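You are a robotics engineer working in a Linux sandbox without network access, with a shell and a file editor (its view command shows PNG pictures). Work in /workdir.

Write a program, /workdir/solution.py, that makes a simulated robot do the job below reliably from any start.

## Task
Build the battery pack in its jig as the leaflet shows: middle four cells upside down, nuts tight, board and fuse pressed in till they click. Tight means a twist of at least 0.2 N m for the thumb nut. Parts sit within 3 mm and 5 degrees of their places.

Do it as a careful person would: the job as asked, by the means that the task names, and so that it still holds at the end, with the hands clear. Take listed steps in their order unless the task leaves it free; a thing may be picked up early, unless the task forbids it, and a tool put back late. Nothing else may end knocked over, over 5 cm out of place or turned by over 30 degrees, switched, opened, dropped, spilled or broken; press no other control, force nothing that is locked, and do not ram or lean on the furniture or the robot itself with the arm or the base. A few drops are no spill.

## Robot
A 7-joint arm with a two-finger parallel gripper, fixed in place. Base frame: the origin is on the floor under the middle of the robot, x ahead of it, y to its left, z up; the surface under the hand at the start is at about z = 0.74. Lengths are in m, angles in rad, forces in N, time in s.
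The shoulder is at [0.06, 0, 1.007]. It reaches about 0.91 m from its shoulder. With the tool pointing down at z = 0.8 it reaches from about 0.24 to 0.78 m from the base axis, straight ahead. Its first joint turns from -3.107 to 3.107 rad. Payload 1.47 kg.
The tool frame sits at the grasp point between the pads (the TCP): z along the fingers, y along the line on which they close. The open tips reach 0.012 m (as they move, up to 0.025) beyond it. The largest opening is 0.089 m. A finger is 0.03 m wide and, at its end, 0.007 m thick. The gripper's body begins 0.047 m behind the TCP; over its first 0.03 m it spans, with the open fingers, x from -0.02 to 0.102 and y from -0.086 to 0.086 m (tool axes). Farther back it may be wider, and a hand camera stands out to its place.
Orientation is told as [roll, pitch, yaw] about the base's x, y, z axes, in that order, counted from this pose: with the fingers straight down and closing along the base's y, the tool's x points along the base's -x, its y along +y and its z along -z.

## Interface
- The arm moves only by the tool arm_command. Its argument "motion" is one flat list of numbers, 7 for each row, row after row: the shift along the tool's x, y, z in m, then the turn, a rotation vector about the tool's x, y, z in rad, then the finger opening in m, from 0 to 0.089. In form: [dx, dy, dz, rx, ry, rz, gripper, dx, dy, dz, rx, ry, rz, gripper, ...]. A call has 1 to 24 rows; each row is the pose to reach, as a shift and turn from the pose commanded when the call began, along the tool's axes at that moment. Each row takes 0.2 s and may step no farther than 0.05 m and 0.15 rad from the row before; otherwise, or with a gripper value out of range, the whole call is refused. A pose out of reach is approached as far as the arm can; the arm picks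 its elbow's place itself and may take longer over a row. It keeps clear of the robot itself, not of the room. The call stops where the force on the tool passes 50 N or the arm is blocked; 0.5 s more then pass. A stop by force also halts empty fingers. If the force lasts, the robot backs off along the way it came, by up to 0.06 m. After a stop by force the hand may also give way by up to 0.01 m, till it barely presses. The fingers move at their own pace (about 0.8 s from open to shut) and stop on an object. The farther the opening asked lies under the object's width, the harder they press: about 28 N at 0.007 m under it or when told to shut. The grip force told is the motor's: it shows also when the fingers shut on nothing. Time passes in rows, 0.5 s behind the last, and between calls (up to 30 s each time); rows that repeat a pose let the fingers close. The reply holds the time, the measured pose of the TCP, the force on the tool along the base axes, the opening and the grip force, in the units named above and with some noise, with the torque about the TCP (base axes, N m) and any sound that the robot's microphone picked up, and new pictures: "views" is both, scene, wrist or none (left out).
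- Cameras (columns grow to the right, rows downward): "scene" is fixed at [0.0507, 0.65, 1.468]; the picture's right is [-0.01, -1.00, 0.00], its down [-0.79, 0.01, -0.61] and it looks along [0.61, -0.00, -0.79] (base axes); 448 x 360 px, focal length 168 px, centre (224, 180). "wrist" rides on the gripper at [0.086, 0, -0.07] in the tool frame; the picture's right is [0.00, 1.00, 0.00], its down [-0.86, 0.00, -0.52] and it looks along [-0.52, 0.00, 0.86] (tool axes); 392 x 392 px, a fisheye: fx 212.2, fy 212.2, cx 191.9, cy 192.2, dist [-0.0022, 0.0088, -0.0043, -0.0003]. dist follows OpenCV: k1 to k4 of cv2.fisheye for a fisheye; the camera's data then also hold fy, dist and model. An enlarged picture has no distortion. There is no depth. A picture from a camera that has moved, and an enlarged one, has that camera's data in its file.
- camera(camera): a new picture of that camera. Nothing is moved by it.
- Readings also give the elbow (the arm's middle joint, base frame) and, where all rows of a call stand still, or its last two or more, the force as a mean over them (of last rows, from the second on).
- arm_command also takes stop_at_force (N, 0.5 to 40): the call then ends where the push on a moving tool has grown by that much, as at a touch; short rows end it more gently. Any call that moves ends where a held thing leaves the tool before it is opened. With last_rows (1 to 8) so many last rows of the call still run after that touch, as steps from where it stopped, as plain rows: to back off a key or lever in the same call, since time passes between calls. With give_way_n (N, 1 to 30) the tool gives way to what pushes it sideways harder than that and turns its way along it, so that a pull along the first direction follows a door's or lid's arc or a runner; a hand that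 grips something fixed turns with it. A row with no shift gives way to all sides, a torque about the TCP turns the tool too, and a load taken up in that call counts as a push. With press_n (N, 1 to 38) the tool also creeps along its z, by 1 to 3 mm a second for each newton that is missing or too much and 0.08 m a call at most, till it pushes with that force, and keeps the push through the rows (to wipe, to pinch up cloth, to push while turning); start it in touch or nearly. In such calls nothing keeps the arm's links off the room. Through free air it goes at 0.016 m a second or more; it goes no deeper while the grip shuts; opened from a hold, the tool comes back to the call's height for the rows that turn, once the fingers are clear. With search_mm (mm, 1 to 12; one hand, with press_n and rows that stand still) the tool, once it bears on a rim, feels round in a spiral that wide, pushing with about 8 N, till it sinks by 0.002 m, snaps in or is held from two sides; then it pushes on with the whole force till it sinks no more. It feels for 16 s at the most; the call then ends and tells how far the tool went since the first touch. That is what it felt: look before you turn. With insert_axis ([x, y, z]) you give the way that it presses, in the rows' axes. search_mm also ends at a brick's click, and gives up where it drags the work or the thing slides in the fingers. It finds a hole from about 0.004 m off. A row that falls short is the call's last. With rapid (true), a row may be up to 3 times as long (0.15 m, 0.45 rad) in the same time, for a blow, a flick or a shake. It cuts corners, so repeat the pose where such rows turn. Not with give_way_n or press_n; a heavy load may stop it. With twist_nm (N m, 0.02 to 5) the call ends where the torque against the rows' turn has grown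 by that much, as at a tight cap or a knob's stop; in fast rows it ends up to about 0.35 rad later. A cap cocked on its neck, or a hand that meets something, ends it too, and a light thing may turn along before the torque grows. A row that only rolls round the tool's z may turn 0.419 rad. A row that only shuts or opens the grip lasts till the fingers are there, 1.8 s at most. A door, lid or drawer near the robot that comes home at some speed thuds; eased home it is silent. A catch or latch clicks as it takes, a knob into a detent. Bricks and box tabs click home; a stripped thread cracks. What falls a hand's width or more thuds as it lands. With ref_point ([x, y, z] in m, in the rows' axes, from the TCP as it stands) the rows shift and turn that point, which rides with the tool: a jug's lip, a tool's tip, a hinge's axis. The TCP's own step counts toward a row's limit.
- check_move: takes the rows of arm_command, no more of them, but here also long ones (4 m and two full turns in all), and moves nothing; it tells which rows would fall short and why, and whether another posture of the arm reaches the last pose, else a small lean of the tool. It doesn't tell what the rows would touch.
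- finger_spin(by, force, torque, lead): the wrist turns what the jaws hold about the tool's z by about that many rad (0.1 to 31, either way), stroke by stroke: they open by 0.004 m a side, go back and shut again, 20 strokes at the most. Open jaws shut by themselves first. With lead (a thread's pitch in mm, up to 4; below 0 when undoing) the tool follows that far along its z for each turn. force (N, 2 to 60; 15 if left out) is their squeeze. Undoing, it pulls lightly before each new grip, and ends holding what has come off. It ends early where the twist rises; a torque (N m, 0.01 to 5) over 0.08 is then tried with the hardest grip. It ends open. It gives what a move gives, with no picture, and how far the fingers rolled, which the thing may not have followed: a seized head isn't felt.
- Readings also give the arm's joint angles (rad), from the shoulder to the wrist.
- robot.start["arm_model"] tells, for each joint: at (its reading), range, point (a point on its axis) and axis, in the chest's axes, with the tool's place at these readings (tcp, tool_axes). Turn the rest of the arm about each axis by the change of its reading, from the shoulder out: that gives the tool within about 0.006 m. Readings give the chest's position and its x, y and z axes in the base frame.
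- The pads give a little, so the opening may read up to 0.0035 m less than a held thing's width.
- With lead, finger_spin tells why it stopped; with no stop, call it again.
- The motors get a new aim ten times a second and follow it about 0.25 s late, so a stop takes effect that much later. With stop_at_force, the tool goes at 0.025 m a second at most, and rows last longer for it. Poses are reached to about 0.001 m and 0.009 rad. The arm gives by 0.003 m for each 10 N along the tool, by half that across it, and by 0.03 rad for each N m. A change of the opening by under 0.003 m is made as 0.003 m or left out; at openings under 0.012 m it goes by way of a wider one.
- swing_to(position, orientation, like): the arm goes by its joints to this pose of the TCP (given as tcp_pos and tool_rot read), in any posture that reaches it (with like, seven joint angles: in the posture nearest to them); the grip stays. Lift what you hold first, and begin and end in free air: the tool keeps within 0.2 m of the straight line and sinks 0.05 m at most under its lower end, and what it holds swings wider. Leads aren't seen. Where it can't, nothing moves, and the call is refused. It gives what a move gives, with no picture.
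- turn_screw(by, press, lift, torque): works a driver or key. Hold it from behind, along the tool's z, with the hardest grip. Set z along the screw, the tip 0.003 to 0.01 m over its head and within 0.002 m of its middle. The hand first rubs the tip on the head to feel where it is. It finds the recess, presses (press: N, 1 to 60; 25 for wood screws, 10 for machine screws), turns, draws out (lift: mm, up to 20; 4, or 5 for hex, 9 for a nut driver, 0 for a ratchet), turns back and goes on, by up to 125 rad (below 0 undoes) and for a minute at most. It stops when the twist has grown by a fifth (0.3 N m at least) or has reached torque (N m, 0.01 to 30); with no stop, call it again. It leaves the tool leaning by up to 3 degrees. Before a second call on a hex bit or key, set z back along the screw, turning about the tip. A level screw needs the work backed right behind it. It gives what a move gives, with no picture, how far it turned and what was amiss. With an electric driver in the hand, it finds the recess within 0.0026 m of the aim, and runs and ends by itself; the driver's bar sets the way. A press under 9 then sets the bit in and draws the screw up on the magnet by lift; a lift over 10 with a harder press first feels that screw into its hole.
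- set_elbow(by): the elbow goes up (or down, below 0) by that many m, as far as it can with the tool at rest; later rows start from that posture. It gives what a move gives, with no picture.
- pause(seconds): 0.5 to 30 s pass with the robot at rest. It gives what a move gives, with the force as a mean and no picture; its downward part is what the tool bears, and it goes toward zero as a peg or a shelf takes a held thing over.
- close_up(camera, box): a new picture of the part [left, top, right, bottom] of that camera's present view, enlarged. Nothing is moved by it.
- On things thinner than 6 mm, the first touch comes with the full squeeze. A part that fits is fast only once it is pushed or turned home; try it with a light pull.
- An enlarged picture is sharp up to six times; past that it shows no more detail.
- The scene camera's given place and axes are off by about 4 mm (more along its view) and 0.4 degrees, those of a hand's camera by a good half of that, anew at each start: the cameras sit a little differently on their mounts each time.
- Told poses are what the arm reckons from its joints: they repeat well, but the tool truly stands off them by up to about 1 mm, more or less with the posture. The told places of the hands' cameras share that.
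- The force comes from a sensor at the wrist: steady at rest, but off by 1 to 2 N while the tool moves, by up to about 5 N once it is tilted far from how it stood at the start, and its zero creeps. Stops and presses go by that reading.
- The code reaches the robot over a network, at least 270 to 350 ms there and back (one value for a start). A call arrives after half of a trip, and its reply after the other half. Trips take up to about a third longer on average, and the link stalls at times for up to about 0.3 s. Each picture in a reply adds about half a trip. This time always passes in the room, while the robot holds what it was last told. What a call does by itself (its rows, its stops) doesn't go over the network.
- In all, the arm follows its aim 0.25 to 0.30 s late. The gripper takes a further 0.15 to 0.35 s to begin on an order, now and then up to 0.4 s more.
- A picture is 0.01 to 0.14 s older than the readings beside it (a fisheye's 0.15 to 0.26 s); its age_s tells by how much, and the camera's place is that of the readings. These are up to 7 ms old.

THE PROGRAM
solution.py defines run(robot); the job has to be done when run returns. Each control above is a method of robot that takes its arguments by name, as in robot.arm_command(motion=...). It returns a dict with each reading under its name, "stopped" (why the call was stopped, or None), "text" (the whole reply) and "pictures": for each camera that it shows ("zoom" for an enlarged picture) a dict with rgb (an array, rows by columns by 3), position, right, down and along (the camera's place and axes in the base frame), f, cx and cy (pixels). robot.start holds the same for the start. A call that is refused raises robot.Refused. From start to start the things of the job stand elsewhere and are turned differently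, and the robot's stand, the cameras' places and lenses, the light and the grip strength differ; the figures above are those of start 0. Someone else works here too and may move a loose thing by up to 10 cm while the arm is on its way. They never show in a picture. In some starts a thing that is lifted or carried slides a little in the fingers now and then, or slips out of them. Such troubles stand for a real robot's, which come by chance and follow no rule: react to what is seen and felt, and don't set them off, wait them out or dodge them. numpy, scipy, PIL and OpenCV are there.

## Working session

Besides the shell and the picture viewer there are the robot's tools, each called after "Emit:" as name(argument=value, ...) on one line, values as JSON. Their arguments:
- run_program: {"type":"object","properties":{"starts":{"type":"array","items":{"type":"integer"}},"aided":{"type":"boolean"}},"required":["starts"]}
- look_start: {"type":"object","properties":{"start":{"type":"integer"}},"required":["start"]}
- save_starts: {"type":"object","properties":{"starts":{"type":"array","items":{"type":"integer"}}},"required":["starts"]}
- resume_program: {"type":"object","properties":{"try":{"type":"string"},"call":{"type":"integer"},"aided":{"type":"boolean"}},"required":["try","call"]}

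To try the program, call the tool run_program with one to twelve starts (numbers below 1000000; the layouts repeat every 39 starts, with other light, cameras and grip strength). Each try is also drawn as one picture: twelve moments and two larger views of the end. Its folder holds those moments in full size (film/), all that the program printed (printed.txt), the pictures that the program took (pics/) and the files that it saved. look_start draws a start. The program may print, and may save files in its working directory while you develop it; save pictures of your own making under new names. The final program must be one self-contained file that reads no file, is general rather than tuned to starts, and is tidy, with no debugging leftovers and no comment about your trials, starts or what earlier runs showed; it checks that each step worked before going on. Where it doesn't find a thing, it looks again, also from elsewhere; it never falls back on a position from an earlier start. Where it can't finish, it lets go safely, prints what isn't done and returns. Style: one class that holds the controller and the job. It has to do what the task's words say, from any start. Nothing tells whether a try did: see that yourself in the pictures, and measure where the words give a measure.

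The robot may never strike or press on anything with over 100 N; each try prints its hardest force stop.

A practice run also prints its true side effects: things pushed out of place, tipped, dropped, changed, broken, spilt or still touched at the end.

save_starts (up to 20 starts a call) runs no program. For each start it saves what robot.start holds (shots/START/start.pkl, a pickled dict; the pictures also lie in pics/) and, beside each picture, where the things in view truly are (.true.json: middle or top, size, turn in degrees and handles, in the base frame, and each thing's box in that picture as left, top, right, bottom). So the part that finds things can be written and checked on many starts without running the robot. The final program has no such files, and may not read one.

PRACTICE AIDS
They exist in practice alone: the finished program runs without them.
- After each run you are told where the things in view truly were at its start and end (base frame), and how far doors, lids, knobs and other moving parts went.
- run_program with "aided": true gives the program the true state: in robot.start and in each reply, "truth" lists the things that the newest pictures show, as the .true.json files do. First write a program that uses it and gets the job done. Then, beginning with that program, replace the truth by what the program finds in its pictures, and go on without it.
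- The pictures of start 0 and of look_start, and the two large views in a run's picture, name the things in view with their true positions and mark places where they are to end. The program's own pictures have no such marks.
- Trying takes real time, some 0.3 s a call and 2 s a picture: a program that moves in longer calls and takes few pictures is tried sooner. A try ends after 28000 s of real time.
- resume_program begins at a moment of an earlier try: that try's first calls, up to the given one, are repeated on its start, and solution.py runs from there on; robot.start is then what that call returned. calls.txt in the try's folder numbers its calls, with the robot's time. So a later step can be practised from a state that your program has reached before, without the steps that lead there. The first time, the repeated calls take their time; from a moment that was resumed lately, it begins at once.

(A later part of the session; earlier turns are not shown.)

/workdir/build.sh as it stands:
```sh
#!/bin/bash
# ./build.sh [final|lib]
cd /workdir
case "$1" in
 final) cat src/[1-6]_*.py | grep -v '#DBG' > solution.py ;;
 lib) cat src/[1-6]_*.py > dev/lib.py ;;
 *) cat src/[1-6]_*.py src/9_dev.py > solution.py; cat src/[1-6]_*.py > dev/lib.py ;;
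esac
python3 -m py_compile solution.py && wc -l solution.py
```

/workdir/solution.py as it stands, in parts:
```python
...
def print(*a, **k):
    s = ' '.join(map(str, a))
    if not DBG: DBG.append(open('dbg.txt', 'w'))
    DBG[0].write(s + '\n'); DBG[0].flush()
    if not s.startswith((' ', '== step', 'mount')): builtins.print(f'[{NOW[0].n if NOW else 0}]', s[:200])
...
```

```bash
cd /workdir && cat src/3_vision.py
```

```text
# ---------------------------------------------------------------- pictures

MAT_COLOUR = np.array([76, 130, 102]) / 255
PLAN_REACH = 0.42
PERCHED = [0.005, 0.005, 0.005, 0.1, 0.1, 0.1]


def camera_pose(picture):
    T = np.eye(4)
    T[:3, :3] = Rotation.from_matrix(np.c_[picture["right"], picture["down"], picture["along"]]).as_matrix()
    T[:3, 3] = picture["position"]
    return T


def make_view(picture, camera):
    return SimpleNamespace(image=picture["rgb"].astype(np.float32) / 255, camera=camera, blockers=[],
                           f=np.array([picture["f"], picture.get("fy", picture["f"])]),
                           centre=np.array([picture["cx"], picture["cy"]]) - 0.5,
                           dist=picture["dist"] if picture.get("model") == "fisheye" else None)


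def bent(dist, angle):
    return np.polyval([*dist[::-1], 1], angle ** 2)


def project(view, points):
    p = (points - view.camera[:3, 3]) @ view.camera[:3, :3]
    if view.dist is None:
        return view.centre + view.f * p[..., :2] / np.maximum(p[..., 2:], 1e-6)
    radius = norm(p[..., :2], axis=-1, keepdims=True) + 1e-12
    angle = np.arctan2(radius, p[..., 2:])
    return view.centre + view.f * p[..., :2] / radius * angle * bent(view.dist, np.minimum(angle, 1.3))


def rays(view, pixels):
    """Unit rays through these pixels, in the camera's axes."""
    xy = (pixels - view.centre) / view.f
    radius = norm(xy, axis=-1, keepdims=True) + 1e-12
    angle = np.arctan(radius) if view.dist is None else radius / bent(view.dist, radius / bent(view.dist, radius))
    return np.concatenate([xy / radius * np.sin(angle), np.cos(angle)], -1)


def in_picture(view, points):
    pixels = project(view, points)
    inside = (pixels > 4).all(-1) & (pixels < np.array(view.image.shape[1::-1]) - 5).all(-1)
    return inside if view.dist is None else inside & (norm(pixels - view.centre, axis=-1) < 1.0 * view.f[0])


def hidden(blockers, eye, points):
    """Which points are hidden from the eye by these blockers, each a thing, its pose and its solids."""
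    result = np.zeros(points.shape[:-1], bool)
    for _, T, solids in blockers:
        back = inv(T)
        local_eye, local = apply(back, eye), apply(back, points)
        for solid in solids:
            result |= hides(solid, local_eye, local)
    return result


def in_sight(view, points, owner=None):
    """Which points are in the picture and hidden by nothing that is known, but for their owner."""
    others = [entry for entry in view.blockers if entry[0] is not owner or owner is None]
    return in_picture(view, points) & ~hidden(others, view.camera[:3, 3], points)


def steep(view, points, slope):
    """Which points lie no farther aside of the camera than this many times their depth under it."""
    way = points - view.camera[:3, 3]
    return norm(way[:, :2], axis=1) < -way[:, 2] * slope


def colours_of(image):
    """The colour class of each pixel, with the green mat as the standard for cast and exposure."""
    r, g, b = np.moveaxis(image, -1, 0)
    green = (g > 1.3 * r) & (g > 1.08 * b) & (g > 0.2)
    if green.sum() > 2000:
        image = image * (MAT_COLOUR / np.median(image[green], 0)).astype(np.float32)
    hue, strength, value = np.moveaxis(cv2.cvtColor(image, cv2.COLOR_RGB2HSV), -1, 0)
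    classes = np.array([RED, ORANGE, YELLOW, OTHER, MAT, TEAL, BLUE, OTHER, RED], np.uint16)
    colours = classes[np.digitize(hue, [11, 36, 70, 115, 170, 203, 250, 330])]
    colours[strength < 0.23] = GREY
    colours[(value < 0.2) | ((value < 0.38) & (strength < 0.3))] = DARK
    return colours


def shows(view, points, colours):
    """The share of these points that show one of these colours."""
    pixels = project(view, points)[None].astype(np.float32)
    return (cv2.remap(colours_of(view.image), pixels, None, cv2.INTER_NEAREST) & colours > 0).mean()


def plan_of(view, covered):
    """The picture's colours laid out on the table's plane, a mm to a pixel; 0 where nothing shows."""
    steps = np.arange(-PLAN_REACH, PLAN_REACH, MM)
    x, y = np.meshgrid(steps + view.camera[0, 3], steps + view.camera[1, 3], indexing="ij")
    pixels = project(view, np.stack([x, y, np.full_like(x, TABLE)], -1)).astype(np.float32)
    shown = cv2.remap((~covered).astype(np.uint8), pixels, None, cv2.INTER_NEAREST) > 0
    image = cv2.remap(cv2.GaussianBlur(view.image, (0, 0), 0.5), pixels, None, cv2.INTER_LINEAR)
    colours = colours_of(image * shown[..., None]) * shown
    colours[[0, -1]] = colours[:, [0, -1]] = 0
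    return colours


def on_plan(view, places, heights):
    """The plan's colours for points at these places (x + iy) and heights."""
    eye, last = view.camera[:3, 3], len(view.plan) - 1
    scale = (eye[2] - TABLE) / np.maximum(eye[2] - heights, 0.01) / MM
    at = (places - eye[0] - 1j * eye[1]) * scale + (PLAN_REACH / MM + 0.5) * (1 + 1j)
    return view.plan[np.clip(at.real, 0, last).astype(int), np.clip(at.imag, 0, last).astype(int)]


def match(view, points, colours, spots, yaws):
    """The share of these marks that show their colours, for each spot and yaw."""
    places = (points[:, 0] + 1j * points[:, 1]) * np.exp(1j * yaws)[:, None] + spots @ [[1], [1j]]
    shown = on_plan(view, places, points[:, 2])
    return ((shown & colours) > 0).sum(1) / np.maximum((shown > 0).sum(1), 0.75 * len(points))


def candidates(view, part, height, least):
    """Poses, best first, at which the marks of a part resting at this height agree with the view."""
    rest, symmetry = raised(part.rest, height), part.symmetry if upright(part.rest) else 1
    marks = [(apply(rest, points), colours) for points, colours in part.marks]
    (anchor, *_), colour = marks[0]
    size = max(norm(points[:, :2], axis=1).max() for points, _ in marks)
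    stride = int(np.clip(size / 0.012, 2, 6))
    area = (view.plan & colour > 0).astype(np.uint8)
    if size > 0.03:
        area -= cv2.erode(area, np.ones((19, 19), np.uint8))
    eye = view.camera[:3, 3]
    seeds = np.argwhere(area[::stride, ::stride]) * stride * MM - PLAN_REACH
    seeds = seeds * (eye[2] - anchor[2]) / (eye[2] - TABLE) + eye[:2]
    count = int(np.clip(size / 0.0012, 24, 120)) // symmetry if symmetry else 1
    yaws = np.repeat(turns(count) / max(symmetry, 1), len(seeds))
    arm = (anchor[0] + 1j * anchor[1]) * np.exp(1j * yaws)
    spots, score = np.tile(seeds, (count, 1)) - np.c_[arm.real, arm.imag], np.ones(len(yaws))
    for group in marks:
        score = score * match(view, *group, spots, yaws)
        spots, yaws, score = spots[score > least], yaws[score > least], score[score > least]
    found = []
    while len(score) and len(found) < 20:
        best = score.argmax()
        near = norm(spots - spots[best], axis=1) < max(0.5 * size, 0.012)
        turn = wrap((yaws - yaws[best]) * symmetry) / max(symmetry, 1)
        alike = near & (score > 0.85 * score[best]) & (np.abs(turn) < 0.4)
        found.append((score[best], pose(*spots[alike].mean(0), 0, yaws[best] + turn[alike].mean()) @ rest))
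        spots, yaws, score = spots[~near], yaws[~near], score[~near]
    return found


def agreement(views, part, poses):
    """How well a part's marks show their colours in all the views, for each of these poses."""
    score = np.clip(poses[:, 2, :3] @ part.rest[2, :3], 0, 1)
    for view, (points, colours) in product(views, part.marks):
        x, y, z = np.moveaxis(poses[:, :3, :3] @ points.T + poses[:, :3, 3:], 1, 0)
        score = score * (0.1 + 0.9 * (on_plan(view, x + 1j * y, z) & colours > 0).mean(1))
    return score


def perches(views, part, near):
    """The poses, high up or leaning and near a point, at which a part agrees best with these views."""
    starts = [(score, T) for view, height in product(views, np.arange(0.01, 0.11, 0.015))
              for score, T in candidates(view, part, TABLE + height, 0.15)[:5] if apart(T, pose(*near)) < 0.2]
    random, middle, found = np.random.default_rng(0), pose(*part.corners.mean(0)), []
    steps = [np.array([middle @ twist(step) @ inv(middle) for step in random.normal(0, size, (60, 6)) * PERCHED])
             for size in np.geomspace(2, 0.15, 14)]
    for _, T in sorted(starts, key=lambda start: -start[0])[:30]:
        poses = T[None]
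        for step in steps:
            poses = np.vstack([poses, *(poses[:, None] @ step)])
            poses = poses[np.argsort(-agreement(views, part, poses))[:5]]
        found.append(poses[0])
    return sorted(found, key=lambda T: -agreement(views, part, T[None])[0])[:8]


def is_certain(thing):
    """Whether a thing has been measured, or seen at one place from two sides, and nothing speaks against it."""
    spread = max((norm(eye - thing.eyes[0]) for eye in thing.eyes), default=0)
    return not thing.doubts and (thing.in_pack or thing.score > 1 or spread > 0.05)


def stray_teal(views, points):
    """For each point, how much the views speak for teal there that no drawing and no known cell explains."""
    shown = [on_plan(view, points[:, 0] + 1j * points[:, 1], points[:, 2]) for view in views]
    likely = (np.equal(shown, TEAL).sum(0) > 0) & (np.equal(shown, MAT).sum(0) < 2)
    merit, points = np.where(likely, 0.0, -1.0), points[likely]
    for view, colours in zip(views, shown):
        eye, colours = view.camera[:3, 3], colours[likely]
        known = [entry for entry in view.blockers if entry[0] and is_certain(entry[0])]
        behind = eye + (points - eye) * ((TABLE - eye[2]) / (points[:, 2:] - eye[2]))
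        explained = hidden([entry for entry in known if entry[0].part in (CELL, LYING_CELL, LEAFLET)], eye, behind)
        value = np.select([colours == TEAL, colours == 0, colours & (DARK | GREY | RED) > 0],
                          [1 - 0.75 * explained, 0, -0.4], -1)
        merit[likely] += value * ~hidden(known, eye, points) / len(views)
    return np.maximum(merit, -0.3)


def stray_cells(views, near):
    """The poses near a point, best first and at any slope, at which a cell would explain stray teal."""
    xs = np.arange(-220, 221, 5)
    points = grid(xs, xs, np.arange(0, 125, 5)) + [*near[:2], TABLE]
    merit = gaussian_filter(stray_teal(views, points).reshape(len(xs), len(xs), -1), 1.0)
    middles = points[np.argsort(-merit.ravel())[:600]]
    attitudes = np.array([pose(yaw=yaw) @ pitch(90 - slope) for slope in range(0, 91, 10)
                          for yaw in turns(max(1, round(36 * np.cos(np.radians(slope)))))])
    lines = middles[:, None, None] + attitudes[:, None, :3, 2] * np.linspace(-0.026, 0.026, 7)[:, None]
    scores = map_coordinates(merit, np.moveaxis(lines - points[0], -1, 0) / 0.005, order=1, cval=-0.3).mean(2)
    found = []
    while len(found) < 6 and scores.max() > 0.05:
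        i, k = np.unravel_index(scores.argmax(), scores.shape)
        found.append(pose(*middles[i]) @ attitudes[k])
        if not found[1:]: print('   stray', scores.max().round(2), middles[i], attitudes[k][:3, 2].round(2))  #DBG
        scores[np.ix_(norm(middles - middles[i], axis=1) < 0.012,
                      np.abs(attitudes[:, :3, 2] @ attitudes[k, :3, 2]) > 0.95)] = -1
    return [T @ twist([0, 0, 0, flip, 0, 0]) @ pose(z=-0.04) for T, flip in product(found, (0, np.pi))]


def trace(view, thing, T, reach):
    """Seeks a thing's edges in a view, within reach (m) of where the pose T puts them.

    Gives the edge points that are in sight, for each the normal (camera axes) of the plane of sight
    through the edge that was found, and whether one was found.
    """
    eye = view.camera[:3, 3]
    rows = np.vstack(thing.part.edges(apply(inv(T), eye) / MM))
    rows = rows[in_sight(view, apply(T, rows[:, :3]), thing)]
    if not len(rows):
        return rows[:, :3], rows[:, :3], np.zeros(0, bool)
    points = apply(T, rows[:, :3])
    pixels = project(view, points)
    along = project(view, points + 1e-4 * rows[:, 3:6] @ T[:3, :3].T) - pixels
    along /= norm(along, axis=1, keepdims=True) + 1e-12
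    across = along[:, ::-1] * [1, -1]
    outward = project(view, points + 1e-4 * rows[:, 6:9] @ T[:3, :3].T) - pixels
    across *= np.where((outward * across).sum(1, keepdims=True) < 0, -1, 1)
    reach = max(1.5, reach * view.f[0] / norm(points - eye, axis=1).mean())
    offsets = np.arange(-reach - 1.5, reach + 1.6, 0.5)
    at = pixels[:, None] + offsets[:, None] * across[:, None]
    profile = sum(cv2.remap(view.image, (at + k * along[:, None]).astype(np.float32), None, cv2.INTER_CUBIC)
                  for k in (-1, 0, 1)) / 3
    step, offsets = profile[:, :-4] - profile[:, 4:], offsets[3:-3]
    step = np.where(rows[:, 9:].any(1)[:, None], (step * rows[:, None, 9:]).sum(2), norm(step, axis=2) / 1.7)
    before, here, after = step[:, :-2], step[:, 1:-1], step[:, 2:]
    peaks = here * (here >= before) * (here > after)
    best = np.arange(len(rows)), (peaks * np.exp(-0.5 * (offsets / reach) ** 2)).argmax(1)
    bend = np.minimum(before[best] - 2 * here[best] + after[best], -1e-6)
    hit = pixels + (offsets[best[1]] + np.clip((before[best] - after[best]) / bend, -1, 1) / 4)[:, None] * across
    normals = np.cross(rays(view, hit - along), rays(view, hit + along))
    return rows[:, :3], normals / (norm(normals, axis=1, keepdims=True) + 1e-12), peaks[best] > 0.035


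def misses(view, T, points, normals):
    """By how many pixels points miss their planes of sight, and how a twist of the base frame about
    its origin changes that."""
    points, normals = apply(T, points), normals @ view.camera[:3, :3].T
    way = points - view.camera[:3, 3]
    scale = view.f[0] / norm(way, axis=1)
    return (way * normals).sum(1) * scale, points, normals * scale[:, None]


def slopes(frame, points, normals):
    """The change of the misses with a twist of the points in this frame."""
    return np.c_[normals @ frame[:3, :3], np.cross(points - frame[:3, 3], normals) @ frame[:3, :3]]


def weights(view, miss, found, points, reach):
    width = np.maximum(0.6, 0.35 * reach * view.f[0] / norm(points - view.camera[:3, 3], axis=1))
    return found / (1 + (miss / width) ** 2) ** 2 / width ** 2


def fit(views, thing, T, slack, reach=0.004, frame=None):
    """Fits a thing's edges to views, from the pose T on. Gives the pose and the share of edges met.

    slack tells how far it may shift and turn on each axis of the frame (else: level, at the thing).
    """
    frame = pose(*T[:3, 3]) if frame is None else frame
    stiffness, change = 1 / np.maximum(slack, 1e-7) ** 2, np.zeros(6)
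    start = inv(frame) @ T
    for reach in np.geomspace(reach, 0.0005, 4):
        traces = [trace(view, thing, T, reach) for view in views]
        for _ in range(4):
            normal, pull, met = np.diag(stiffness), -stiffness * change, []
            for view, (local, normals, found) in zip(views, traces):
                miss, points, normals = misses(view, T, local, normals)
                J = slopes(frame @ pose(*change[:3]), points, normals)
                w = weights(view, miss, found, points, reach) * min(1, 12 / max(len(miss), 1))
                normal, pull = normal + J.T @ (J * w[:, None]), pull - J.T @ (w * miss)
                met += list(found & (np.abs(miss) < 0.6 + view.f[0] / 1000))
            change = change + np.linalg.solve(normal, pull)
            T = frame @ twist(change) @ start
    return T, sum(met) / max(len(met), 15)


def best_fit(view, thing, guesses, slack, reach):
    return max((fit([view], thing, guess, slack, reach) for guess in guesses), key=lambda result: result[1])


def fit_cells(views, guesses):
    """Poses of a cell, with their shares, that are fitted from these guesses and then either way round."""
    cell = SimpleNamespace(part=LYING_CELL)
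    rough = sorted((fit(views, cell, T, PERCHED, 0.007) for T in guesses), key=lambda result: -result[1])
    return [fit(views, cell, T @ flip @ pose(z=along), PERCHED)
            for (T, _), flip, along in product(rough[:3], (np.eye(4), UPSIDE_DOWN), (0, 0.005, -0.005))]


def on_sight(view, T, point, height):
    """A pose, shifted along the line of sight through one of its points till that point is at this height."""
    seen = apply(T, point)
    way = view.camera[:3, 3] - seen
    return pose(*way / way[2] * (height - seen[2])) @ T


def nut_guesses(view, T):
    """Poses on its hub, head and edge at which a nut would show about where it does at the pose T."""
    seen, floor = apply(T, [0, 0, 0.0095]), apply(T, NUT.corners)[:, 2].min()
    way, guesses = view.camera[:3, 3] - seen, []
    for rest, yaws in ((NUT.rest, [0]), (ON_HEAD, [0]), (ON_EDGE, turns(12))):
        place = seen + way / way[2] * (floor + apply(rest, [0, 0, 0.0095])[2] - seen[2])
        guesses += [pose(*(place + shift)[:2], floor, yaw) @ rest
                    for yaw, shift in product(yaws, [np.zeros(3), *circle(4.5, 0, 6 if len(yaws) == 1 else 3)])]
    return guesses


def patch_planes(view, colours, near):
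    """Outward normals of planes of sight that touch the patch of these colours next to a point."""
    mask = cv2.morphologyEx((colours_of(view.image) & colours > 0).astype(np.uint8), cv2.MORPH_OPEN, np.ones((5, 5)))
    _, labels, stats, middles = cv2.connectedComponentsWithStats(mask)
    merit = stats[1:, cv2.CC_STAT_AREA] / (norm(middles[1:] - project(view, near), axis=1) + 40) ** 2
    if not len(merit):
        return np.zeros((0, 3))
    pixels, outs = np.argwhere(labels == merit.argmax() + 1)[:, ::-1], circle(1 / MM, 0, 24)[:, :2]
    rim, along = pixels[(pixels @ outs.T).argmax(0)], outs[:, ::-1] * [1, -1]
    normals = np.cross(rays(view, rim - along), rays(view, rim + along))
    return normals / norm(normals, axis=1, keepdims=True) @ view.camera[:3, :3].T


def fit_block(views, half, colours, near):
    """The pose of a block, with these half sizes, that fills its patches in the views, and its miss (m)."""
    normals = [patch_planes(view, colours, near) for view in views]
    if min(map(len, normals)) == 0:
        return pose(*near), np.inf
    offsets = np.concatenate([n @ view.camera[:3, 3] for n, view in zip(normals, views)])
    normals, attitudes = np.vstack(normals), Rotation.random(20000, random_state=0).as_matrix()
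    offsets = offsets - np.abs(normals @ attitudes) @ half
    middles = offsets @ np.linalg.pinv(normals).T
    miss = np.abs(middles @ normals.T - offsets).mean(1)
    T = pose(*middles[miss.argmin()])
    T[:3, :3] = attitudes[miss.argmin()]
    return T, miss.min()


def fit_mount(views, jig):
    """Fits the jig's pose and the error of the camera's mount to views from several sides.

    Each view also gets a small error of its own, as the arm doesn't stand quite where it reckons.
    """
    told, T, error = [view.camera for view in views], jig.pose, np.zeros((len(views) + 1, 6))
    slack = np.r_[[0.01] * 3, 1e-7, 1e-7, 0.05, [0.002] * 3, [0.004] * 3,
                  np.tile([0.0002] * 3 + [0.0003] * 3, len(views))]
    guesses = [pose(*shift) @ T for shift in grid((-7, 0, 7), (-7, 0, 7), [0])]
    apparent = [best_fit(view, jig, guesses, [0.005, 0.005, 0.005, 0.005, 0.005, 0.05], 0.005)[0] for view in views]
    traces = [trace(view, jig, seen, 0.001) for view, seen in zip(views, apparent)]
    for reach in (0.02, 0.002, 0.001, 0.0006, 0.0005):
        for _ in range(4):
            normal, pull, met = np.diag(1 / slack ** 2), -np.r_[np.zeros(6), error.ravel()] / slack ** 2, []
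            for k, (view, (local, normals, found)) in enumerate(zip(views, traces)):
                miss, points, normals = misses(view, T, local, normals)
                J = np.zeros((len(miss), len(slack)))
                J[:, :6] = slopes(T, points, normals)
                J[:, 6:12] = J[:, 12 + 6 * k:18 + 6 * k] = -slopes(view.camera, points, normals)
                w = weights(view, miss, found, points, reach)
                normal, pull = normal + J.T @ (J * w[:, None]), pull - J.T @ (w * miss)
                met += list(found & (np.abs(miss) < 1))
            change = np.linalg.solve(normal, pull)
            T, error = T @ twist(change[:6]), error + change[6:].reshape(-1, 6)
            for view, camera, own in zip(views, told, error[1:]):
                view.camera = camera @ twist(error[0] + own)
        traces = [trace(view, jig, T, min(reach, 0.001)) for view in views]
    print('mount', (error[0] * 1000).round(2), 'own', np.abs(error[1:] * 1000).max(0).round(2))  #DBG
    return T, twist(error[0]), np.mean(met)
```

```bash
cd /workdir && ./build.sh final && awk 'length>120 {print FNR": "length}' solution.py; python3 - <<'EOF'
import ast,re,collections
src=open('/workdir/solution.py').read(); tree=ast.parse(src)
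names=collections.Counter(re.findall(r'[A-Za-z_]\w*',src))
defs=[]
for n in ast.walk(tree):
    if isinstance(n,(ast.FunctionDef,ast.ClassDef)): defs.append(n.name)
    if isinstance(n,ast.Name) and isinstance(n.ctx,ast.Store): defs.append(n.id)
    if isinstance(n,ast.alias): defs.append(n.asname or n.name)
print('unused:',sorted({d for d in defs if names[d]<2}))
for f in ast.walk(tree):
    if isinstance(f,ast.FunctionDef):
        st={n.id for n in ast.walk(f) if isinstance(n,ast.Name) and isinstance(n.ctx,ast.Store)}|{a.arg for a in f.args.args}
        ld={n.id for n in ast.walk(f) if isinstance(n,ast.Name) and isinstance(n.ctx,ast.Load)}
        u=st-ld-{'_','self'}
        if u: print(f.name,u)
print([l for l in src.splitlines() if 'print(' in l or 'open(' in l or 'debug' in l or 'trace_' in l])
EOF
```

```text
2281 solution.py
unused: ['__init__', 'run']
leaflet_edges {'eye'}
['                    print(f"{name}: {trouble}")', '        print("Not done: " + ", ".join(undone) if undone else "The pack is built.")']
```

```bash
cd /workdir && cp solution.py dev/final_15a.py && cp -r src dev/src_ctx15b
```

```text
(no output)
```

Emit:
run_program(starts=[209,210,211,30,31,32,33,34,35,36,37,38])

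```text
start 209: the program ran to its end; ended at 1953 s after 873 calls; force stops 0; side effects: none; picture: runs/062_start209/film.png
truly, at the start (base frame, m): round cell middle [0.065, 0.616, 0.779], turned -113.0 degrees; round cell middle [0.095, 0.588, 0.779], turned -66.0 degrees; round cell middle [0.126, 0.559, 0.779], turned -19.0 degrees; round cell middle [0.157, 0.53, 0.779], turned -112.0 degrees; round cell middle [0.093, 0.647, 0.779], turned -65.0 degrees; round cell middle [0.124, 0.618, 0.779], turned -18.0 degrees; round cell middle [0.155, 0.59, 0.779], turned -111.0 degrees; round cell middle [0.185, 0.561, 0.779], turned -64.0 degrees; round cell middle [0.233, 0.676, 0.775], turned -139.0 degrees; round cell middle [0.153, 0.649, 0.779], turned -110.0 degrees; round cell middle [0.183, 0.62, 0.779], turned -63.0 degrees; round cell middle [0.293, 0.566, 0.775], turned 49.0 degrees; upper cell holder middle [0.455, 0.05, 0.747], turned -45.0 degrees; long copper strip middle [0.261, 0.379, 0.75], turned -139.0 degrees; short copper strip middle [0.364, 0.29, 0.75], turned -62.0 degrees; clamp lid middle [0.564, 0.151, 0.76], turned -37.0 degrees
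truly, at the end (base frame, m): upper cell holder middle [0.36, 0.417, 0.819], turned -45.0 degrees; long copper strip middle [0.342, 0.435, 0.834], turned 135.0 degrees; short copper strip middle [0.395, 0.381, 0.834], turned -46.0 degrees; clamp lid middle [0.361, 0.417, 0.829], turned -45.0 degrees; thumb nut middle [0.428, 0.349, 0.839], turned -124.0 degrees; thumb nut middle [0.293, 0.485, 0.839], turned 114.0 degrees; fused circuit board middle [0.369, 0.408, 0.841], turned -45.0 degrees; flat fuse middle [0.381, 0.396, 0.849], turned -46.0 degrees; lower cell holder middle [0.361, 0.417, 0.794], turned -45.0 degrees; leaflet middle [0.587, 0.569, 0.873], turned -37.0 degrees; lid rest middle [0.589, 0.133, 0.749], turned -37.0 degrees; twelve-well cell stand middle [0.139, 0.604, 0.751], turned -43.0 degrees
cell 10: the cell slipped out of the fingers
lid: the clamp lid slipped out of the fingers
second nut: the thumb nut slipped out of the fingers
The pack is built.

start 210: the program ran to its end; ended at 1575 s after 689 calls; force stops 0; side effects: none; picture: runs/062_start210/film.png
truly, at the start (base frame, m): round cell middle [0.157, 0.631, 0.779], turned -143.0 degrees; round cell middle [0.17, 0.591, 0.779], turned -96.0 degrees; round cell middle [0.182, 0.551, 0.779], turned -49.0 degrees; round cell middle [0.255, 0.321, 0.775], turned -80.0 degrees; round cell middle [0.198, 0.643, 0.779], turned -95.0 degrees; round cell middle [0.21, 0.603, 0.779], turned -48.0 degrees; round cell middle [0.222, 0.563, 0.779], turned -141.0 degrees; round cell middle [0.234, 0.523, 0.779], turned -94.0 degrees; round cell middle [0.317, 0.702, 0.775], turned 113.0 degrees; round cell middle [0.25, 0.615, 0.779], turned -140.0 degrees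; round cell middle [0.262, 0.575, 0.779], turned -93.0 degrees; round cell middle [0.327, 0.49, 0.775], turned -56.0 degrees; upper cell holder middle [0.588, 0.045, 0.747], turned -54.0 degrees; long copper strip middle [0.38, 0.3, 0.75], turned 166.0 degrees; short copper strip middle [0.529, 0.223, 0.75], turned -132.0 degrees; clamp lid middle [0.665, 0.103, 0.76], turned -44.0 degrees
truly, at the end (base frame, m): upper cell holder middle [0.467, 0.382, 0.819], turned -45.0 degrees; long copper strip middle [0.448, 0.401, 0.834], turned -45.0 degrees; short copper strip middle [0.502, 0.347, 0.834], turned 135.0 degrees; clamp lid middle [0.467, 0.382, 0.829], turned -45.0 degrees; thumb nut middle [0.535, 0.314, 0.839], turned -49.0 degrees; thumb nut middle [0.399, 0.45, 0.839], turned -37.0 degrees; fused circuit board middle [0.476, 0.374, 0.841], turned -45.0 degrees; flat fuse middle [0.487, 0.362, 0.849], turned -46.0 degrees; lower cell holder middle [0.467, 0.382, 0.794], turned -45.0 degrees; leaflet middle [0.625, 0.572, 0.873], turned -59.0 degrees; lid rest middle [0.686, 0.082, 0.749], turned -44.0 degrees; twelve-well cell stand middle [0.216, 0.583, 0.751], turned -73.0 degrees
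upper cell holder: the fingers didn't get down to the upper cell holder
The pack is built.

start 211: the program ran to its end; ended at 1738 s after 821 calls; force stops 0; side effects: none; picture: runs/062_start211/film.png
truly, at the start (base frame, m): round cell middle [0.135, 0.652, 0.779], turned -125.0 degrees; round cell middle [0.159, 0.617, 0.779], turned -78.0 degrees; round cell middle [0.183, 0.583, 0.779], turned -31.0 degrees; round cell middle [0.208, 0.549, 0.779], turned -124.0 degrees; round cell middle [0.169, 0.676, 0.779], turned -77.0 degrees; round cell middle [0.193, 0.642, 0.779], turned -30.0 degrees; round cell middle [0.218, 0.607, 0.779], turned -123.0 degrees; round cell middle [0.242, 0.573, 0.779], turned -76.0 degrees; round cell middle [0.296, 0.785, 0.775], turned -61.0 degrees; round cell middle [0.228, 0.666, 0.779], turned -122.0 degrees; round cell middle [0.252, 0.631, 0.779], turned -75.0 degrees; round cell middle [0.276, 0.597, 0.779], turned -28.0 degrees; upper cell holder middle [0.51, 0.092, 0.747], turned -50.0 degrees; long copper strip middle [0.323, 0.406, 0.75], turned 140.0 degrees; short copper strip middle [0.349, 0.253, 0.75], turned 81.0 degrees; clamp lid middle [0.552, 0.184, 0.76], turned -45.0 degrees
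truly, at the end (base frame, m): upper cell holder middle [0.432, 0.418, 0.819], turned -45.0 degrees; long copper strip middle [0.414, 0.435, 0.834], turned -45.0 degrees; short copper strip middle [0.468, 0.382, 0.834], turned -45.0 degrees; clamp lid middle [0.432, 0.417, 0.829], turned -45.0 degrees; thumb nut middle [0.364, 0.485, 0.839], turned 77.0 degrees; thumb nut middle [0.5, 0.349, 0.839], turned -73.0 degrees; fused circuit board middle [0.441, 0.408, 0.841], turned -45.0 degrees; flat fuse middle [0.452, 0.397, 0.849], turned -45.0 degrees; lower cell holder middle [0.432, 0.417, 0.794], turned -45.0 degrees; leaflet middle [0.582, 0.657, 0.873], turned -39.0 degrees; lid rest middle [0.574, 0.162, 0.749], turned -45.0 degrees; twelve-well cell stand middle [0.206, 0.624, 0.751], turned -55.0 degrees
short strip: the hand met something where there should be room
short strip: there is no free spot for the short copper strip
The pack is built.

start 30: the program ran to its end; ended at 1941 s after 1242 calls; force stops 0; side effects: none; picture: runs/062_start30/film.png
truly, at the start (base frame, m): round cell middle [0.17, 0.64, 0.779], turned -149.0 degrees; round cell middle [0.178, 0.599, 0.779], turned -102.0 degrees; round cell middle [0.186, 0.557, 0.779], turned -55.0 degrees; round cell middle [0.194, 0.516, 0.779], turned -148.0 degrees; round cell middle [0.211, 0.648, 0.779], turned -101.0 degrees; round cell middle [0.219, 0.607, 0.779], turned -54.0 degrees; round cell middle [0.227, 0.565, 0.779], turned -147.0 degrees; round cell middle [0.235, 0.524, 0.779], turned -100.0 degrees; round cell middle [0.252, 0.656, 0.779], turned -53.0 degrees; round cell middle [0.26, 0.615, 0.779], turned -146.0 degrees; round cell middle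 [0.268, 0.573, 0.779], turned -99.0 degrees; round cell middle [0.276, 0.532, 0.779], turned -52.0 degrees; upper cell holder middle [0.538, 0.03, 0.747], turned -51.0 degrees; long copper strip middle [0.25, 0.311, 0.75], turned 105.0 degrees; short copper strip middle [0.605, 0.235, 0.75], turned 23.0 degrees; clamp lid middle [0.603, 0.108, 0.76], turned -43.0 degrees
truly, at the end (base frame, m): round cell middle [0.468, 0.294, 0.789], turned -144.0 degrees; round cell middle [0.45, 0.311, 0.789], turned -124.0 degrees; round cell middle [0.485, 0.312, 0.789], turned -116.0 degrees; round cell middle [0.467, 0.329, 0.789], turned 78.0 degrees; upper cell holder middle [0.432, 0.347, 0.819], turned -45.0 degrees; long copper strip middle [0.43, 0.362, 0.836], turned -45.0 degrees; short copper strip middle [0.613, 0.229, 0.75], turned -45.0 degrees; clamp lid middle [0.603, 0.108, 0.76], turned -43.0 degrees; thumb nut middle [0.109, 0.468, 0.747], turned -47.0 degrees; thumb nut middle [0.138, 0.392, 0.747], turned -33.0 degrees; fused circuit board middle [0.798, 0.222, 0.749], turned -140.0 degrees; flat fuse middle [0.867, 0.106, 0.742], turned -10.0 degrees; lid rest middle [0.625, 0.088, 0.749], turned -43.0 degrees; leaflet middle [0.633, 0.478, 0.873], turned -53.0 degrees; lower cell holder middle [0.432, 0.347, 0.794], turned -45.0 degrees
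short strip: the short copper strip doesn't go in
short strip: the short copper strip doesn't go in
short strip: the short copper strip doesn't go in
short strip: the short copper strip doesn't go in
short strip: the short copper strip doesn't go in
short strip: the short copper strip doesn't go in
short strip: the short copper strip doesn't go in
Not done: short strip, lid, first nut, second nut, tightening the first nut again, circuit board, fuse

start 31: the program ran to its end; ended at 1542 s after 655 calls; force stops 0; side effects: none; picture: runs/062_start31/film.png
truly, at the start (base frame, m): round cell middle [0.242, 0.598, 0.779], turned -111.0 degrees; round cell middle [0.274, 0.571, 0.779], turned -64.0 degrees; round cell middle [0.305, 0.543, 0.779], turned -17.0 degrees; round cell middle [0.337, 0.516, 0.779], turned -110.0 degrees; round cell middle [0.269, 0.63, 0.779], turned -63.0 degrees; round cell middle [0.301, 0.602, 0.779], turned -16.0 degrees; round cell middle [0.333, 0.575, 0.779], turned -109.0 degrees; round cell middle [0.365, 0.547, 0.779], turned -62.0 degrees; round cell middle [0.438, 0.663, 0.775], turned -24.0 degrees; round cell middle [0.329, 0.634, 0.779], turned -108.0 degrees; round cell middle [0.36, 0.607, 0.779], turned -61.0 degrees; round cell middle [0.436, 0.497, 0.775], turned -58.0 degrees; upper cell holder middle [0.518, 0.171, 0.747], turned -54.0 degrees; long copper strip middle [0.703, 0.338, 0.75], turned 108.0 degrees; short copper strip middle [0.521, 0.518, 0.75], turned -120.0 degrees; clamp lid middle [0.679, 0.156, 0.76], turned -43.0 degrees
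truly, at the end (base frame, m): upper cell holder middle [0.538, 0.382, 0.819], turned -45.0 degrees; long copper strip middle [0.52, 0.401, 0.834], turned -45.0 degrees; short copper strip middle [0.573, 0.347, 0.834], turned 135.0 degrees; clamp lid middle [0.538, 0.382, 0.829], turned -45.0 degrees; thumb nut middle [0.605, 0.314, 0.839], turned 47.0 degrees; thumb nut middle [0.47, 0.45, 0.839], turned 9.0 degrees; fused circuit board middle [0.547, 0.373, 0.841], turned -45.0 degrees; flat fuse middle [0.558, 0.361, 0.849], turned -45.0 degrees; lower cell holder middle [0.538, 0.382, 0.794], turned -45.0 degrees; leaflet middle [0.736, 0.571, 0.873], turned -41.0 degrees; lid rest middle [0.701, 0.135, 0.749], turned -43.0 degrees; twelve-well cell stand middle [0.317, 0.589, 0.751], turned -41.0 degrees
The pack is built.

start 32: the program ran to its end; ended at 1920 s after 815 calls; force stops 0; side effects: none; picture: runs/062_start32/film.png
truly, at the start (base frame, m): round cell middle [0.12, 0.515, 0.779], turned -95.0 degrees; round cell middle [0.158, 0.498, 0.779], turned -48.0 degrees; round cell middle [0.196, 0.48, 0.779], turned -1.0 degrees; round cell middle [0.235, 0.462, 0.779], turned -94.0 degrees; round cell middle [0.138, 0.553, 0.779], turned -47.0 degrees; round cell middle [0.176, 0.536, 0.779], turned 0.0 degrees; round cell middle [0.214, 0.518, 0.779], turned -93.0 degrees; round cell middle [0.252, 0.501, 0.779], turned -46.0 degrees; round cell middle [0.27, 0.705, 0.775], turned 148.0 degrees; round cell middle [0.193, 0.574, 0.779], turned -92.0 degrees; round cell middle [0.231, 0.556, 0.779], turned -45.0 degrees; round cell middle [0.277, 0.407, 0.775], turned -127.0 degrees; upper cell holder middle [0.505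, 0.057, 0.747], turned -22.0 degrees; long copper strip middle [0.288, 0.29, 0.75], turned -42.0 degrees; short copper strip middle [0.756, 0.334, 0.75], turned -72.0 degrees; clamp lid middle [0.626, 0.117, 0.76], turned -41.0 degrees
truly, at the end (base frame, m): upper cell holder middle [0.431, 0.347, 0.819], turned -45.0 degrees; long copper strip middle [0.414, 0.365, 0.834], turned 135.0 degrees; short copper strip middle [0.467, 0.311, 0.834], turned -45.0 degrees; clamp lid middle [0.432, 0.347, 0.829], turned -45.0 degrees; thumb nut middle [0.364, 0.414, 0.839], turned 62.0 degrees; thumb nut middle [0.499, 0.278, 0.839], turned 9.0 degrees; fused circuit board middle [0.441, 0.338, 0.841], turned -45.0 degrees; flat fuse middle [0.451, 0.326, 0.849], turned -45.0 degrees; lower cell holder middle [0.432, 0.346, 0.794], turned -45.0 degrees; leaflet middle [0.54, 0.583, 0.873], turned -46.0 degrees; lid rest middle [0.649, 0.098, 0.749], turned -41.0 degrees; twelve-well cell stand middle [0.195, 0.527, 0.751], turned -25.0 degrees
cell 7: the cell slipped out of the fingers
lid: the clamp lid slipped out of the fingers
The pack is built.

start 33: the program ran to its end; ended at 1479 s after 656 calls; force stops 0; side effects: none; picture: runs/062_start33/film.png
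truly, at the start (base frame, m): round cell middle [0.133, 0.529, 0.779], turned -112.0 degrees; round cell middle [0.164, 0.501, 0.779], turned -65.0 degrees; round cell middle [0.195, 0.472, 0.779], turned -18.0 degrees; round cell middle [0.226, 0.444, 0.779], turned -111.0 degrees; round cell middle [0.161, 0.56, 0.779], turned -64.0 degrees; round cell middle [0.192, 0.532, 0.779], turned -17.0 degrees; round cell middle [0.223, 0.504, 0.779], turned -110.0 degrees; round cell middle [0.255, 0.476, 0.779], turned -63.0 degrees; round cell middle [0.189, 0.591, 0.779], turned -16.0 degrees; round cell middle [0.22, 0.563, 0.779], turned -109.0 degrees; round cell middle [0.252, 0.535, 0.779], turned -62.0 degrees; round cell middle [0.283, 0.507, 0.779], turned -15.0 degrees; upper cell holder middle [0.538, 0.002, 0.747], turned -36.0 degrees; long copper strip middle [0.285, 0.369, 0.75], turned -74.0 degrees; short copper strip middle [0.345, 0.278, 0.75], turned 149.0 degrees; clamp lid middle [0.595, 0.116, 0.76], turned -50.0 degrees
truly, at the end (base frame, m): upper cell holder middle [0.432, 0.346, 0.819], turned -45.0 degrees; long copper strip middle [0.413, 0.364, 0.834], turned -45.0 degrees; short copper strip middle [0.467, 0.31, 0.834], turned 135.0 degrees; clamp lid middle [0.432, 0.346, 0.829], turned -45.0 degrees; thumb nut middle [0.364, 0.414, 0.839], turned 34.0 degrees; thumb nut middle [0.5, 0.279, 0.839], turned 175.0 degrees; fused circuit board middle [0.441, 0.337, 0.841], turned -45.0 degrees; flat fuse middle [0.452, 0.326, 0.849], turned -45.0 degrees; lower cell holder middle [0.432, 0.346, 0.794], turned -45.0 degrees; leaflet middle [0.636, 0.467, 0.873], turned -32.0 degrees; lid rest middle [0.615, 0.093, 0.749], turned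 -50.0 degrees; twelve-well cell stand middle [0.208, 0.518, 0.751], turned -42.0 degrees
The pack is built.

start 34: the program ran to its end; ended at 1832 s after 794 calls; force stops 0; side effects: none; picture: runs/062_start34/film.png
truly, at the start (base frame, m): round cell middle [0.03, 0.552, 0.775], turned 29.0 degrees; round cell middle [0.186, 0.562, 0.779], turned -57.0 degrees; round cell middle [0.221, 0.539, 0.779], turned -10.0 degrees; round cell middle [0.256, 0.515, 0.779], turned -103.0 degrees; round cell middle [0.175, 0.621, 0.779], turned -56.0 degrees; round cell middle [0.21, 0.597, 0.779], turned -9.0 degrees; round cell middle [0.245, 0.573, 0.779], turned -102.0 degrees; round cell middle [0.279, 0.55, 0.779], turned -55.0 degrees; round cell middle [0.199, 0.655, 0.779], turned -8.0 degrees; round cell middle [0.234, 0.632, 0.779], turned -101.0 degrees; round cell middle [0.268, 0.608, 0.779], turned -54.0 degrees; round cell middle [0.303, 0.584, 0.779], turned -7.0 degrees; upper cell holder middle [0.446, 0.053, 0.747], turned 141.0 degrees; long copper strip middle [0.378, 0.26, 0.75], turned -130.0 degrees; short copper strip middle [0.257, 0.387, 0.75], turned 54.0 degrees; clamp lid middle [0.591, 0.108, 0.76], turned -57.0 degrees
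truly, at the end (base frame, m): upper cell holder middle [0.432, 0.347, 0.819], turned -45.0 degrees; long copper strip middle [0.413, 0.365, 0.834], turned -45.0 degrees; short copper strip middle [0.467, 0.31, 0.834], turned -45.0 degrees; clamp lid middle [0.432, 0.347, 0.829], turned -45.0 degrees; thumb nut middle [0.5, 0.279, 0.839], turned -137.0 degrees; thumb nut middle [0.364, 0.415, 0.839], turned -131.0 degrees; fused circuit board middle [0.441, 0.338, 0.841], turned -45.0 degrees; flat fuse middle [0.452, 0.327, 0.849], turned -45.0 degrees; lower cell holder middle [0.432, 0.347, 0.794], turned -45.0 degrees; leaflet middle [0.603, 0.549, 0.873], turned -33.0 degrees; lid rest middle [0.607, 0.083, 0.749], turned -57.0 degrees; twelve-well cell stand middle [0.227, 0.585, 0.751], turned -34.0 degrees
short strip: the hand met something where there should be room
fuse: the fuse doesn't look like one from near by
The pack is built.

start 35: the program ran to its end; ended at 1602 s after 704 calls; force stops 0; side effects: none; picture: runs/062_start35/film.png
truly, at the start (base frame, m): round cell middle [0.259, 0.633, 0.779], turned -127.0 degrees; round cell middle [0.282, 0.597, 0.779], turned -80.0 degrees; round cell middle [0.305, 0.562, 0.779], turned -33.0 degrees; round cell middle [0.328, 0.527, 0.779], turned -126.0 degrees; round cell middle [0.295, 0.655, 0.779], turned -79.0 degrees; round cell middle [0.317, 0.62, 0.779], turned -32.0 degrees; round cell middle [0.34, 0.585, 0.779], turned -125.0 degrees; round cell middle [0.363, 0.55, 0.779], turned -78.0 degrees; round cell middle [0.33, 0.678, 0.779], turned -31.0 degrees; round cell middle [0.353, 0.643, 0.779], turned -124.0 degrees; round cell middle [0.375, 0.608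, 0.779], turned -77.0 degrees; round cell middle [0.398, 0.572, 0.779], turned -30.0 degrees; upper cell holder middle [0.604, 0.152, 0.747], turned -50.0 degrees; long copper strip middle [0.403, 0.39, 0.75], turned 26.0 degrees; short copper strip middle [0.48, 0.318, 0.75], turned -7.0 degrees; clamp lid middle [0.704, 0.215, 0.76], turned -60.0 degrees
truly, at the end (base frame, m): upper cell holder middle [0.537, 0.452, 0.819], turned -45.0 degrees; long copper strip middle [0.519, 0.471, 0.834], turned -45.0 degrees; short copper strip middle [0.573, 0.417, 0.834], turned 135.0 degrees; clamp lid middle [0.537, 0.452, 0.829], turned -45.0 degrees; thumb nut middle [0.605, 0.385, 0.839], turned -117.0 degrees; thumb nut middle [0.47, 0.521, 0.839], turned 158.0 degrees; fused circuit board middle [0.546, 0.444, 0.841], turned -45.0 degrees; flat fuse middle [0.557, 0.432, 0.849], turned -45.0 degrees; lower cell holder middle [0.537, 0.453, 0.794], turned -45.0 degrees; leaflet middle [0.67, 0.716, 0.873], turned -46.0 degrees; lid rest middle [0.719, 0.189, 0.749], turned -60.0 degrees; twelve-well cell stand middle [0.329, 0.603, 0.751], turned -57.0 degrees
first nut: the fingers didn't close on the thumb nut
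The pack is built.

start 36: the program ran to its end; ended at 1694 s after 744 calls; force stops 0; side effects: none; picture: runs/062_start36/film.png
truly, at the start (base frame, m): round cell middle [0.268, 0.434, 0.779], turned -107.0 degrees; round cell middle [0.302, 0.408, 0.779], turned -60.0 degrees; round cell middle [0.336, 0.383, 0.779], turned -13.0 degrees; round cell middle [0.369, 0.358, 0.779], turned -106.0 degrees; round cell middle [0.294, 0.467, 0.779], turned -59.0 degrees; round cell middle [0.327, 0.442, 0.779], turned -12.0 degrees; round cell middle [0.361, 0.417, 0.779], turned -105.0 degrees; round cell middle [0.394, 0.391, 0.779], turned -58.0 degrees; round cell middle [0.453, 0.647, 0.775], turned -99.0 degrees; round cell middle [0.353, 0.475, 0.779], turned -104.0 degrees; round cell middle [0.386, 0.45, 0.779], turned -57.0 degrees; round cell middle [0.42, 0.425, 0.779], turned -10.0 degrees; upper cell holder middle [0.76, -0.132, 0.747], turned 121.0 degrees; long copper strip middle [0.503, 0.209, 0.75], turned 156.0 degrees; short copper strip middle [0.602, 0.037, 0.75], turned -46.0 degrees; clamp lid middle [0.742, 0.034, 0.76], turned -42.0 degrees
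truly, at the end (base frame, m): upper cell holder middle [0.573, 0.276, 0.819], turned -45.0 degrees; long copper strip middle [0.555, 0.293, 0.834], turned 135.0 degrees; short copper strip middle [0.61, 0.24, 0.834], turned -45.0 degrees; clamp lid middle [0.574, 0.276, 0.829], turned -45.0 degrees; thumb nut middle [0.641, 0.208, 0.839], turned -98.0 degrees; thumb nut middle [0.505, 0.344, 0.839], turned -1.0 degrees; fused circuit board middle [0.583, 0.267, 0.841], turned -45.0 degrees; flat fuse middle [0.594, 0.256, 0.849], turned -45.0 degrees; lower cell holder middle [0.573, 0.276, 0.794], turned -45.0 degrees; leaflet middle [0.705, 0.404, 0.873], turned -38.0 degrees; lid rest middle [0.765, 0.015, 0.749], turned -42.0 degrees; twelve-well cell stand middle [0.344, 0.429, 0.751], turned -37.0 degrees
cell 8: the lying cell slipped out of the fingers
The pack is built.

start 37: the program ran to its end; ended at 2306 s after 1090 calls; force stops 0; side effects: none; picture: runs/062_start37/film.png
truly, at the start (base frame, m): round cell middle [0.2, 0.574, 0.779], turned -126.0 degrees; round cell middle [0.224, 0.539, 0.779], turned -79.0 degrees; round cell middle [0.247, 0.504, 0.779], turned -32.0 degrees; round cell middle [0.27, 0.469, 0.779], turned -125.0 degrees; round cell middle [0.235, 0.597, 0.779], turned -78.0 degrees; round cell middle [0.258, 0.562, 0.779], turned -31.0 degrees; round cell middle [0.282, 0.527, 0.779], turned -124.0 degrees; round cell middle [0.305, 0.493, 0.779], turned -77.0 degrees; round cell middle [0.27, 0.621, 0.779], turned -30.0 degrees; round cell middle [0.293, 0.586, 0.779], turned -123.0 degrees; round cell middle [0.317, 0.551, 0.779], turned -76.0 degrees; round cell middle [0.34, 0.516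, 0.779], turned -29.0 degrees; upper cell holder middle [0.507, 0.005, 0.747], turned -43.0 degrees; long copper strip middle [0.28, 0.288, 0.75], turned 38.0 degrees; short copper strip middle [0.377, 0.18, 0.75], turned -111.0 degrees; clamp lid middle [0.566, 0.137, 0.76], turned -35.0 degrees
truly, at the end (base frame, m): upper cell holder middle [0.432, 0.346, 0.819], turned -45.0 degrees; long copper strip middle [0.414, 0.364, 0.834], turned 135.0 degrees; short copper strip middle [0.467, 0.311, 0.834], turned 135.0 degrees; clamp lid middle [0.432, 0.347, 0.829], turned -45.0 degrees; thumb nut middle [0.5, 0.279, 0.839], turned -134.0 degrees; thumb nut middle [0.364, 0.414, 0.839], turned 9.0 degrees; fused circuit board middle [0.441, 0.338, 0.841], turned -45.0 degrees; flat fuse middle [0.452, 0.327, 0.849], turned 136.0 degrees; lower cell holder middle [0.432, 0.347, 0.794], turned -45.0 degrees; lid rest middle [0.59, 0.12, 0.749], turned -35.0 degrees; leaflet middle [0.54, 0.613, 0.873], turned -43.0 degrees; twelve-well cell stand middle [0.27, 0.545, 0.751], turned -56.0 degrees
cell 6: the lying cell slipped out of the fingers
cell 6: the lying cell slipped out of the fingers
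short strip: the hand met something where there should be room
short strip: there is no free spot for the short copper strip
short strip: there is no free spot for the short copper strip
short strip: the hand met something where there should be room
short strip: there is no free spot for the short copper strip
short strip: the short copper strip slipped out of the fingers
fuse: the tumbled fuse slipped out of the fingers
The pack is built.

start 38: the program ran to its end; ended at 1866 s after 813 calls; force stops 0; side effects: none; picture: runs/062_start38/film.png
truly, at the start (base frame, m): round cell middle [0.173, 0.56, 0.779], turned -116.0 degrees; round cell middle [0.202, 0.529, 0.779], turned -69.0 degrees; round cell middle [0.232, 0.499, 0.779], turned -22.0 degrees; round cell middle [0.261, 0.469, 0.779], turned -115.0 degrees; round cell middle [0.204, 0.589, 0.779], turned -68.0 degrees; round cell middle [0.233, 0.558, 0.779], turned -21.0 degrees; round cell middle [0.262, 0.528, 0.779], turned -114.0 degrees; round cell middle [0.291, 0.498, 0.779], turned -67.0 degrees; round cell middle [0.234, 0.618, 0.779], turned -20.0 degrees; round cell middle [0.263, 0.588, 0.779], turned -113.0 degrees; round cell middle [0.292, 0.557, 0.779], turned -66.0 degrees; round cell middle [0.321, 0.527, 0.779], turned -19.0 degrees; upper cell holder middle [0.528, 0.086, 0.747], turned 143.0 degrees; long copper strip middle [0.392, 0.314, 0.75], turned 40.0 degrees; short copper strip middle [0.662, 0.282, 0.75], turned 123.0 degrees; clamp lid middle [0.577, 0.163, 0.76], turned -46.0 degrees
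truly, at the end (base frame, m): upper cell holder middle [0.467, 0.382, 0.819], turned -45.0 degrees; long copper strip middle [0.45, 0.4, 0.834], turned 135.0 degrees; short copper strip middle [0.503, 0.346, 0.834], turned 134.0 degrees; clamp lid middle [0.467, 0.382, 0.829], turned -45.0 degrees; thumb nut middle [0.535, 0.314, 0.839], turned -143.0 degrees; thumb nut middle [0.399, 0.45, 0.839], turned -21.0 degrees; fused circuit board middle [0.476, 0.373, 0.841], turned -45.0 degrees; flat fuse middle [0.487, 0.361, 0.849], turned -46.0 degrees; lower cell holder middle [0.467, 0.382, 0.794], turned -45.0 degrees; leaflet middle [0.569, 0.591, 0.873], turned -39.0 degrees; lid rest middle [0.599, 0.143, 0.749], turned -46.0 degrees; twelve-well cell stand middle [0.247, 0.543, 0.751], turned -46.0 degrees
cell 4: the cell slipped out of the fingers
cell 4: the arm didn't get where it should: stopped in row 1: the held thing left the tool; the commanded pose is now the measured one
upper cell holder: the fingers didn't get down to the upper cell holder
lid: the clamp lid slipped out of the fingers
lid: the clamp lid slipped out of the fingers
The pack is built.
```

```bash
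cd /workdir; ls runs/062_start30 | head; ls runs/062_start30/pics | wc -l; ls runs/062_start30/pics | sed -n 1,8p; head -5 runs/062_start30/calls.txt; cat ov.py; sed -n 1,60p dev/show.py
```

```text
calls.txt
film
film.png
pics
printed.txt
solution.py
290
000_scene.json
000_scene.png
000_wrist.json
000_wrist.png
001_wrist.json
001_wrist.png
003_wrist.json
003_wrist.png
1 0.2 s camera
2 4.8 s swing_to
3 5.1 s camera
4 10.5 s swing_to
5 11.8 s pause
#!/usr/bin/env python3
"ov.py RUN cols scale n... : overlays (dNNNN) or pictures (pNNN) by call number"
import sys,glob,cv2; sys.path.insert(0,'/workdir/dev')
from show import grid
from show import pic_of,rundir
run=rundir(sys.argv[1]); fs=[]
for a in sys.argv[4:]:
    if a[0]=='p': fs+=[pic_of(run)[int(a[1:])]]
    elif a.isdigit(): fs+=sorted(glob.glob('%s/d%04d_*.jpg'%(run,int(a))))
    else: fs+=sorted(glob.glob('%s/d*_%s_*.jpg'%(run,a)))
ims=[cv2.resize(cv2.imread(f),(784,784),interpolation=cv2.INTER_CUBIC)[...,::-1] for f in fs]
grid(ims,'/workdir/pics/a.png',int(sys.argv[2]),float(sys.argv[3]),[f.split('/')[-1][:-4] for f in fs])
import sys,pickle,cv2,numpy as np
def grid(ims,out,cols,scale=1.0,labels=None):
    ims=[cv2.resize(np.ascontiguousarray(i[...,::-1]) if i.ndim==3 else cv2.cvtColor(i,cv2.COLOR_GRAY2BGR),None,fx=scale,fy=scale,interpolation=cv2.INTER_CUBIC if scale>1 else cv2.INTER_AREA) for i in ims]
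    H=max(i.shape[0] for i in ims);W=max(i.shape[1] for i in ims)
    M=np.zeros(((len(ims)+cols-1)//cols*H,cols*W,3),np.uint8)
    for k,i in enumerate(ims):
        if labels: cv2.putText(i,str(labels[k]),(3,14),0,0.5,(255,0,255),1)
        M[k//cols*H:k//cols*H+i.shape[0],k%cols*W:k%cols*W+i.shape[1]]=i
    cv2.imwrite(out,M)
if __name__=='__main__':
    L=pickle.load(open(sys.argv[1]+'/log.pkl','rb'))
    sel=sys.argv[4:]
    idx=[i for i,e in enumerate(L) if e['tag'] in sel or str(i) in sel or sel==['all']]
    grid([L[i]['pic']['rgb'] for i in idx],'/workdir/pics/a.png',int(sys.argv[2]),float(sys.argv[3]),[f"{i} {L[i]['tag']}" for i in idx])
import json,glob
def load(f):
    d=json.load(open(f[:-4]+'.json')); d={k:(np.array(v) if isinstance(v,list) else v) for k,v in d.items()}
    d['rgb']=cv2.imread(f)[...,::-1].copy(); return d
def loadrun(run): return [load(f) for f in sorted(glob.glob(run+'/pics/*.png'))]

def pic_of(run):
    "call number -> picture file"
    fs=sorted([f for f in glob.glob(run+'/pics/*.png') if 'scene' not in f],key=lambda f:int(f.split('/')[-1].split('_')[0]))
    import os
    if not os.path.exists(run+'/log.txt'): ns=[int(l.split()[0]) for l in open(run+'/calls.txt') if l.split()[-1] in('camera','close_up')]
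    else: ns=[int(l.split()[0]) for l in open(run+'/log.txt') if l[0]!='#' and l.split()[1] in('camera','close_up') and "'scene'" not in l]
    d=dict(zip(ns[::-1],fs[::-1])); d.setdefault(0,fs[0]); return d


def rundir(n):
    "8 or '8.1' -> run folder"
    a=str(n).split('.')
    return sorted(glob.glob('/workdir/runs/%03d_start%s'%(int(a[0]),a[1] if len(a)>1 else '*')))[0]
```

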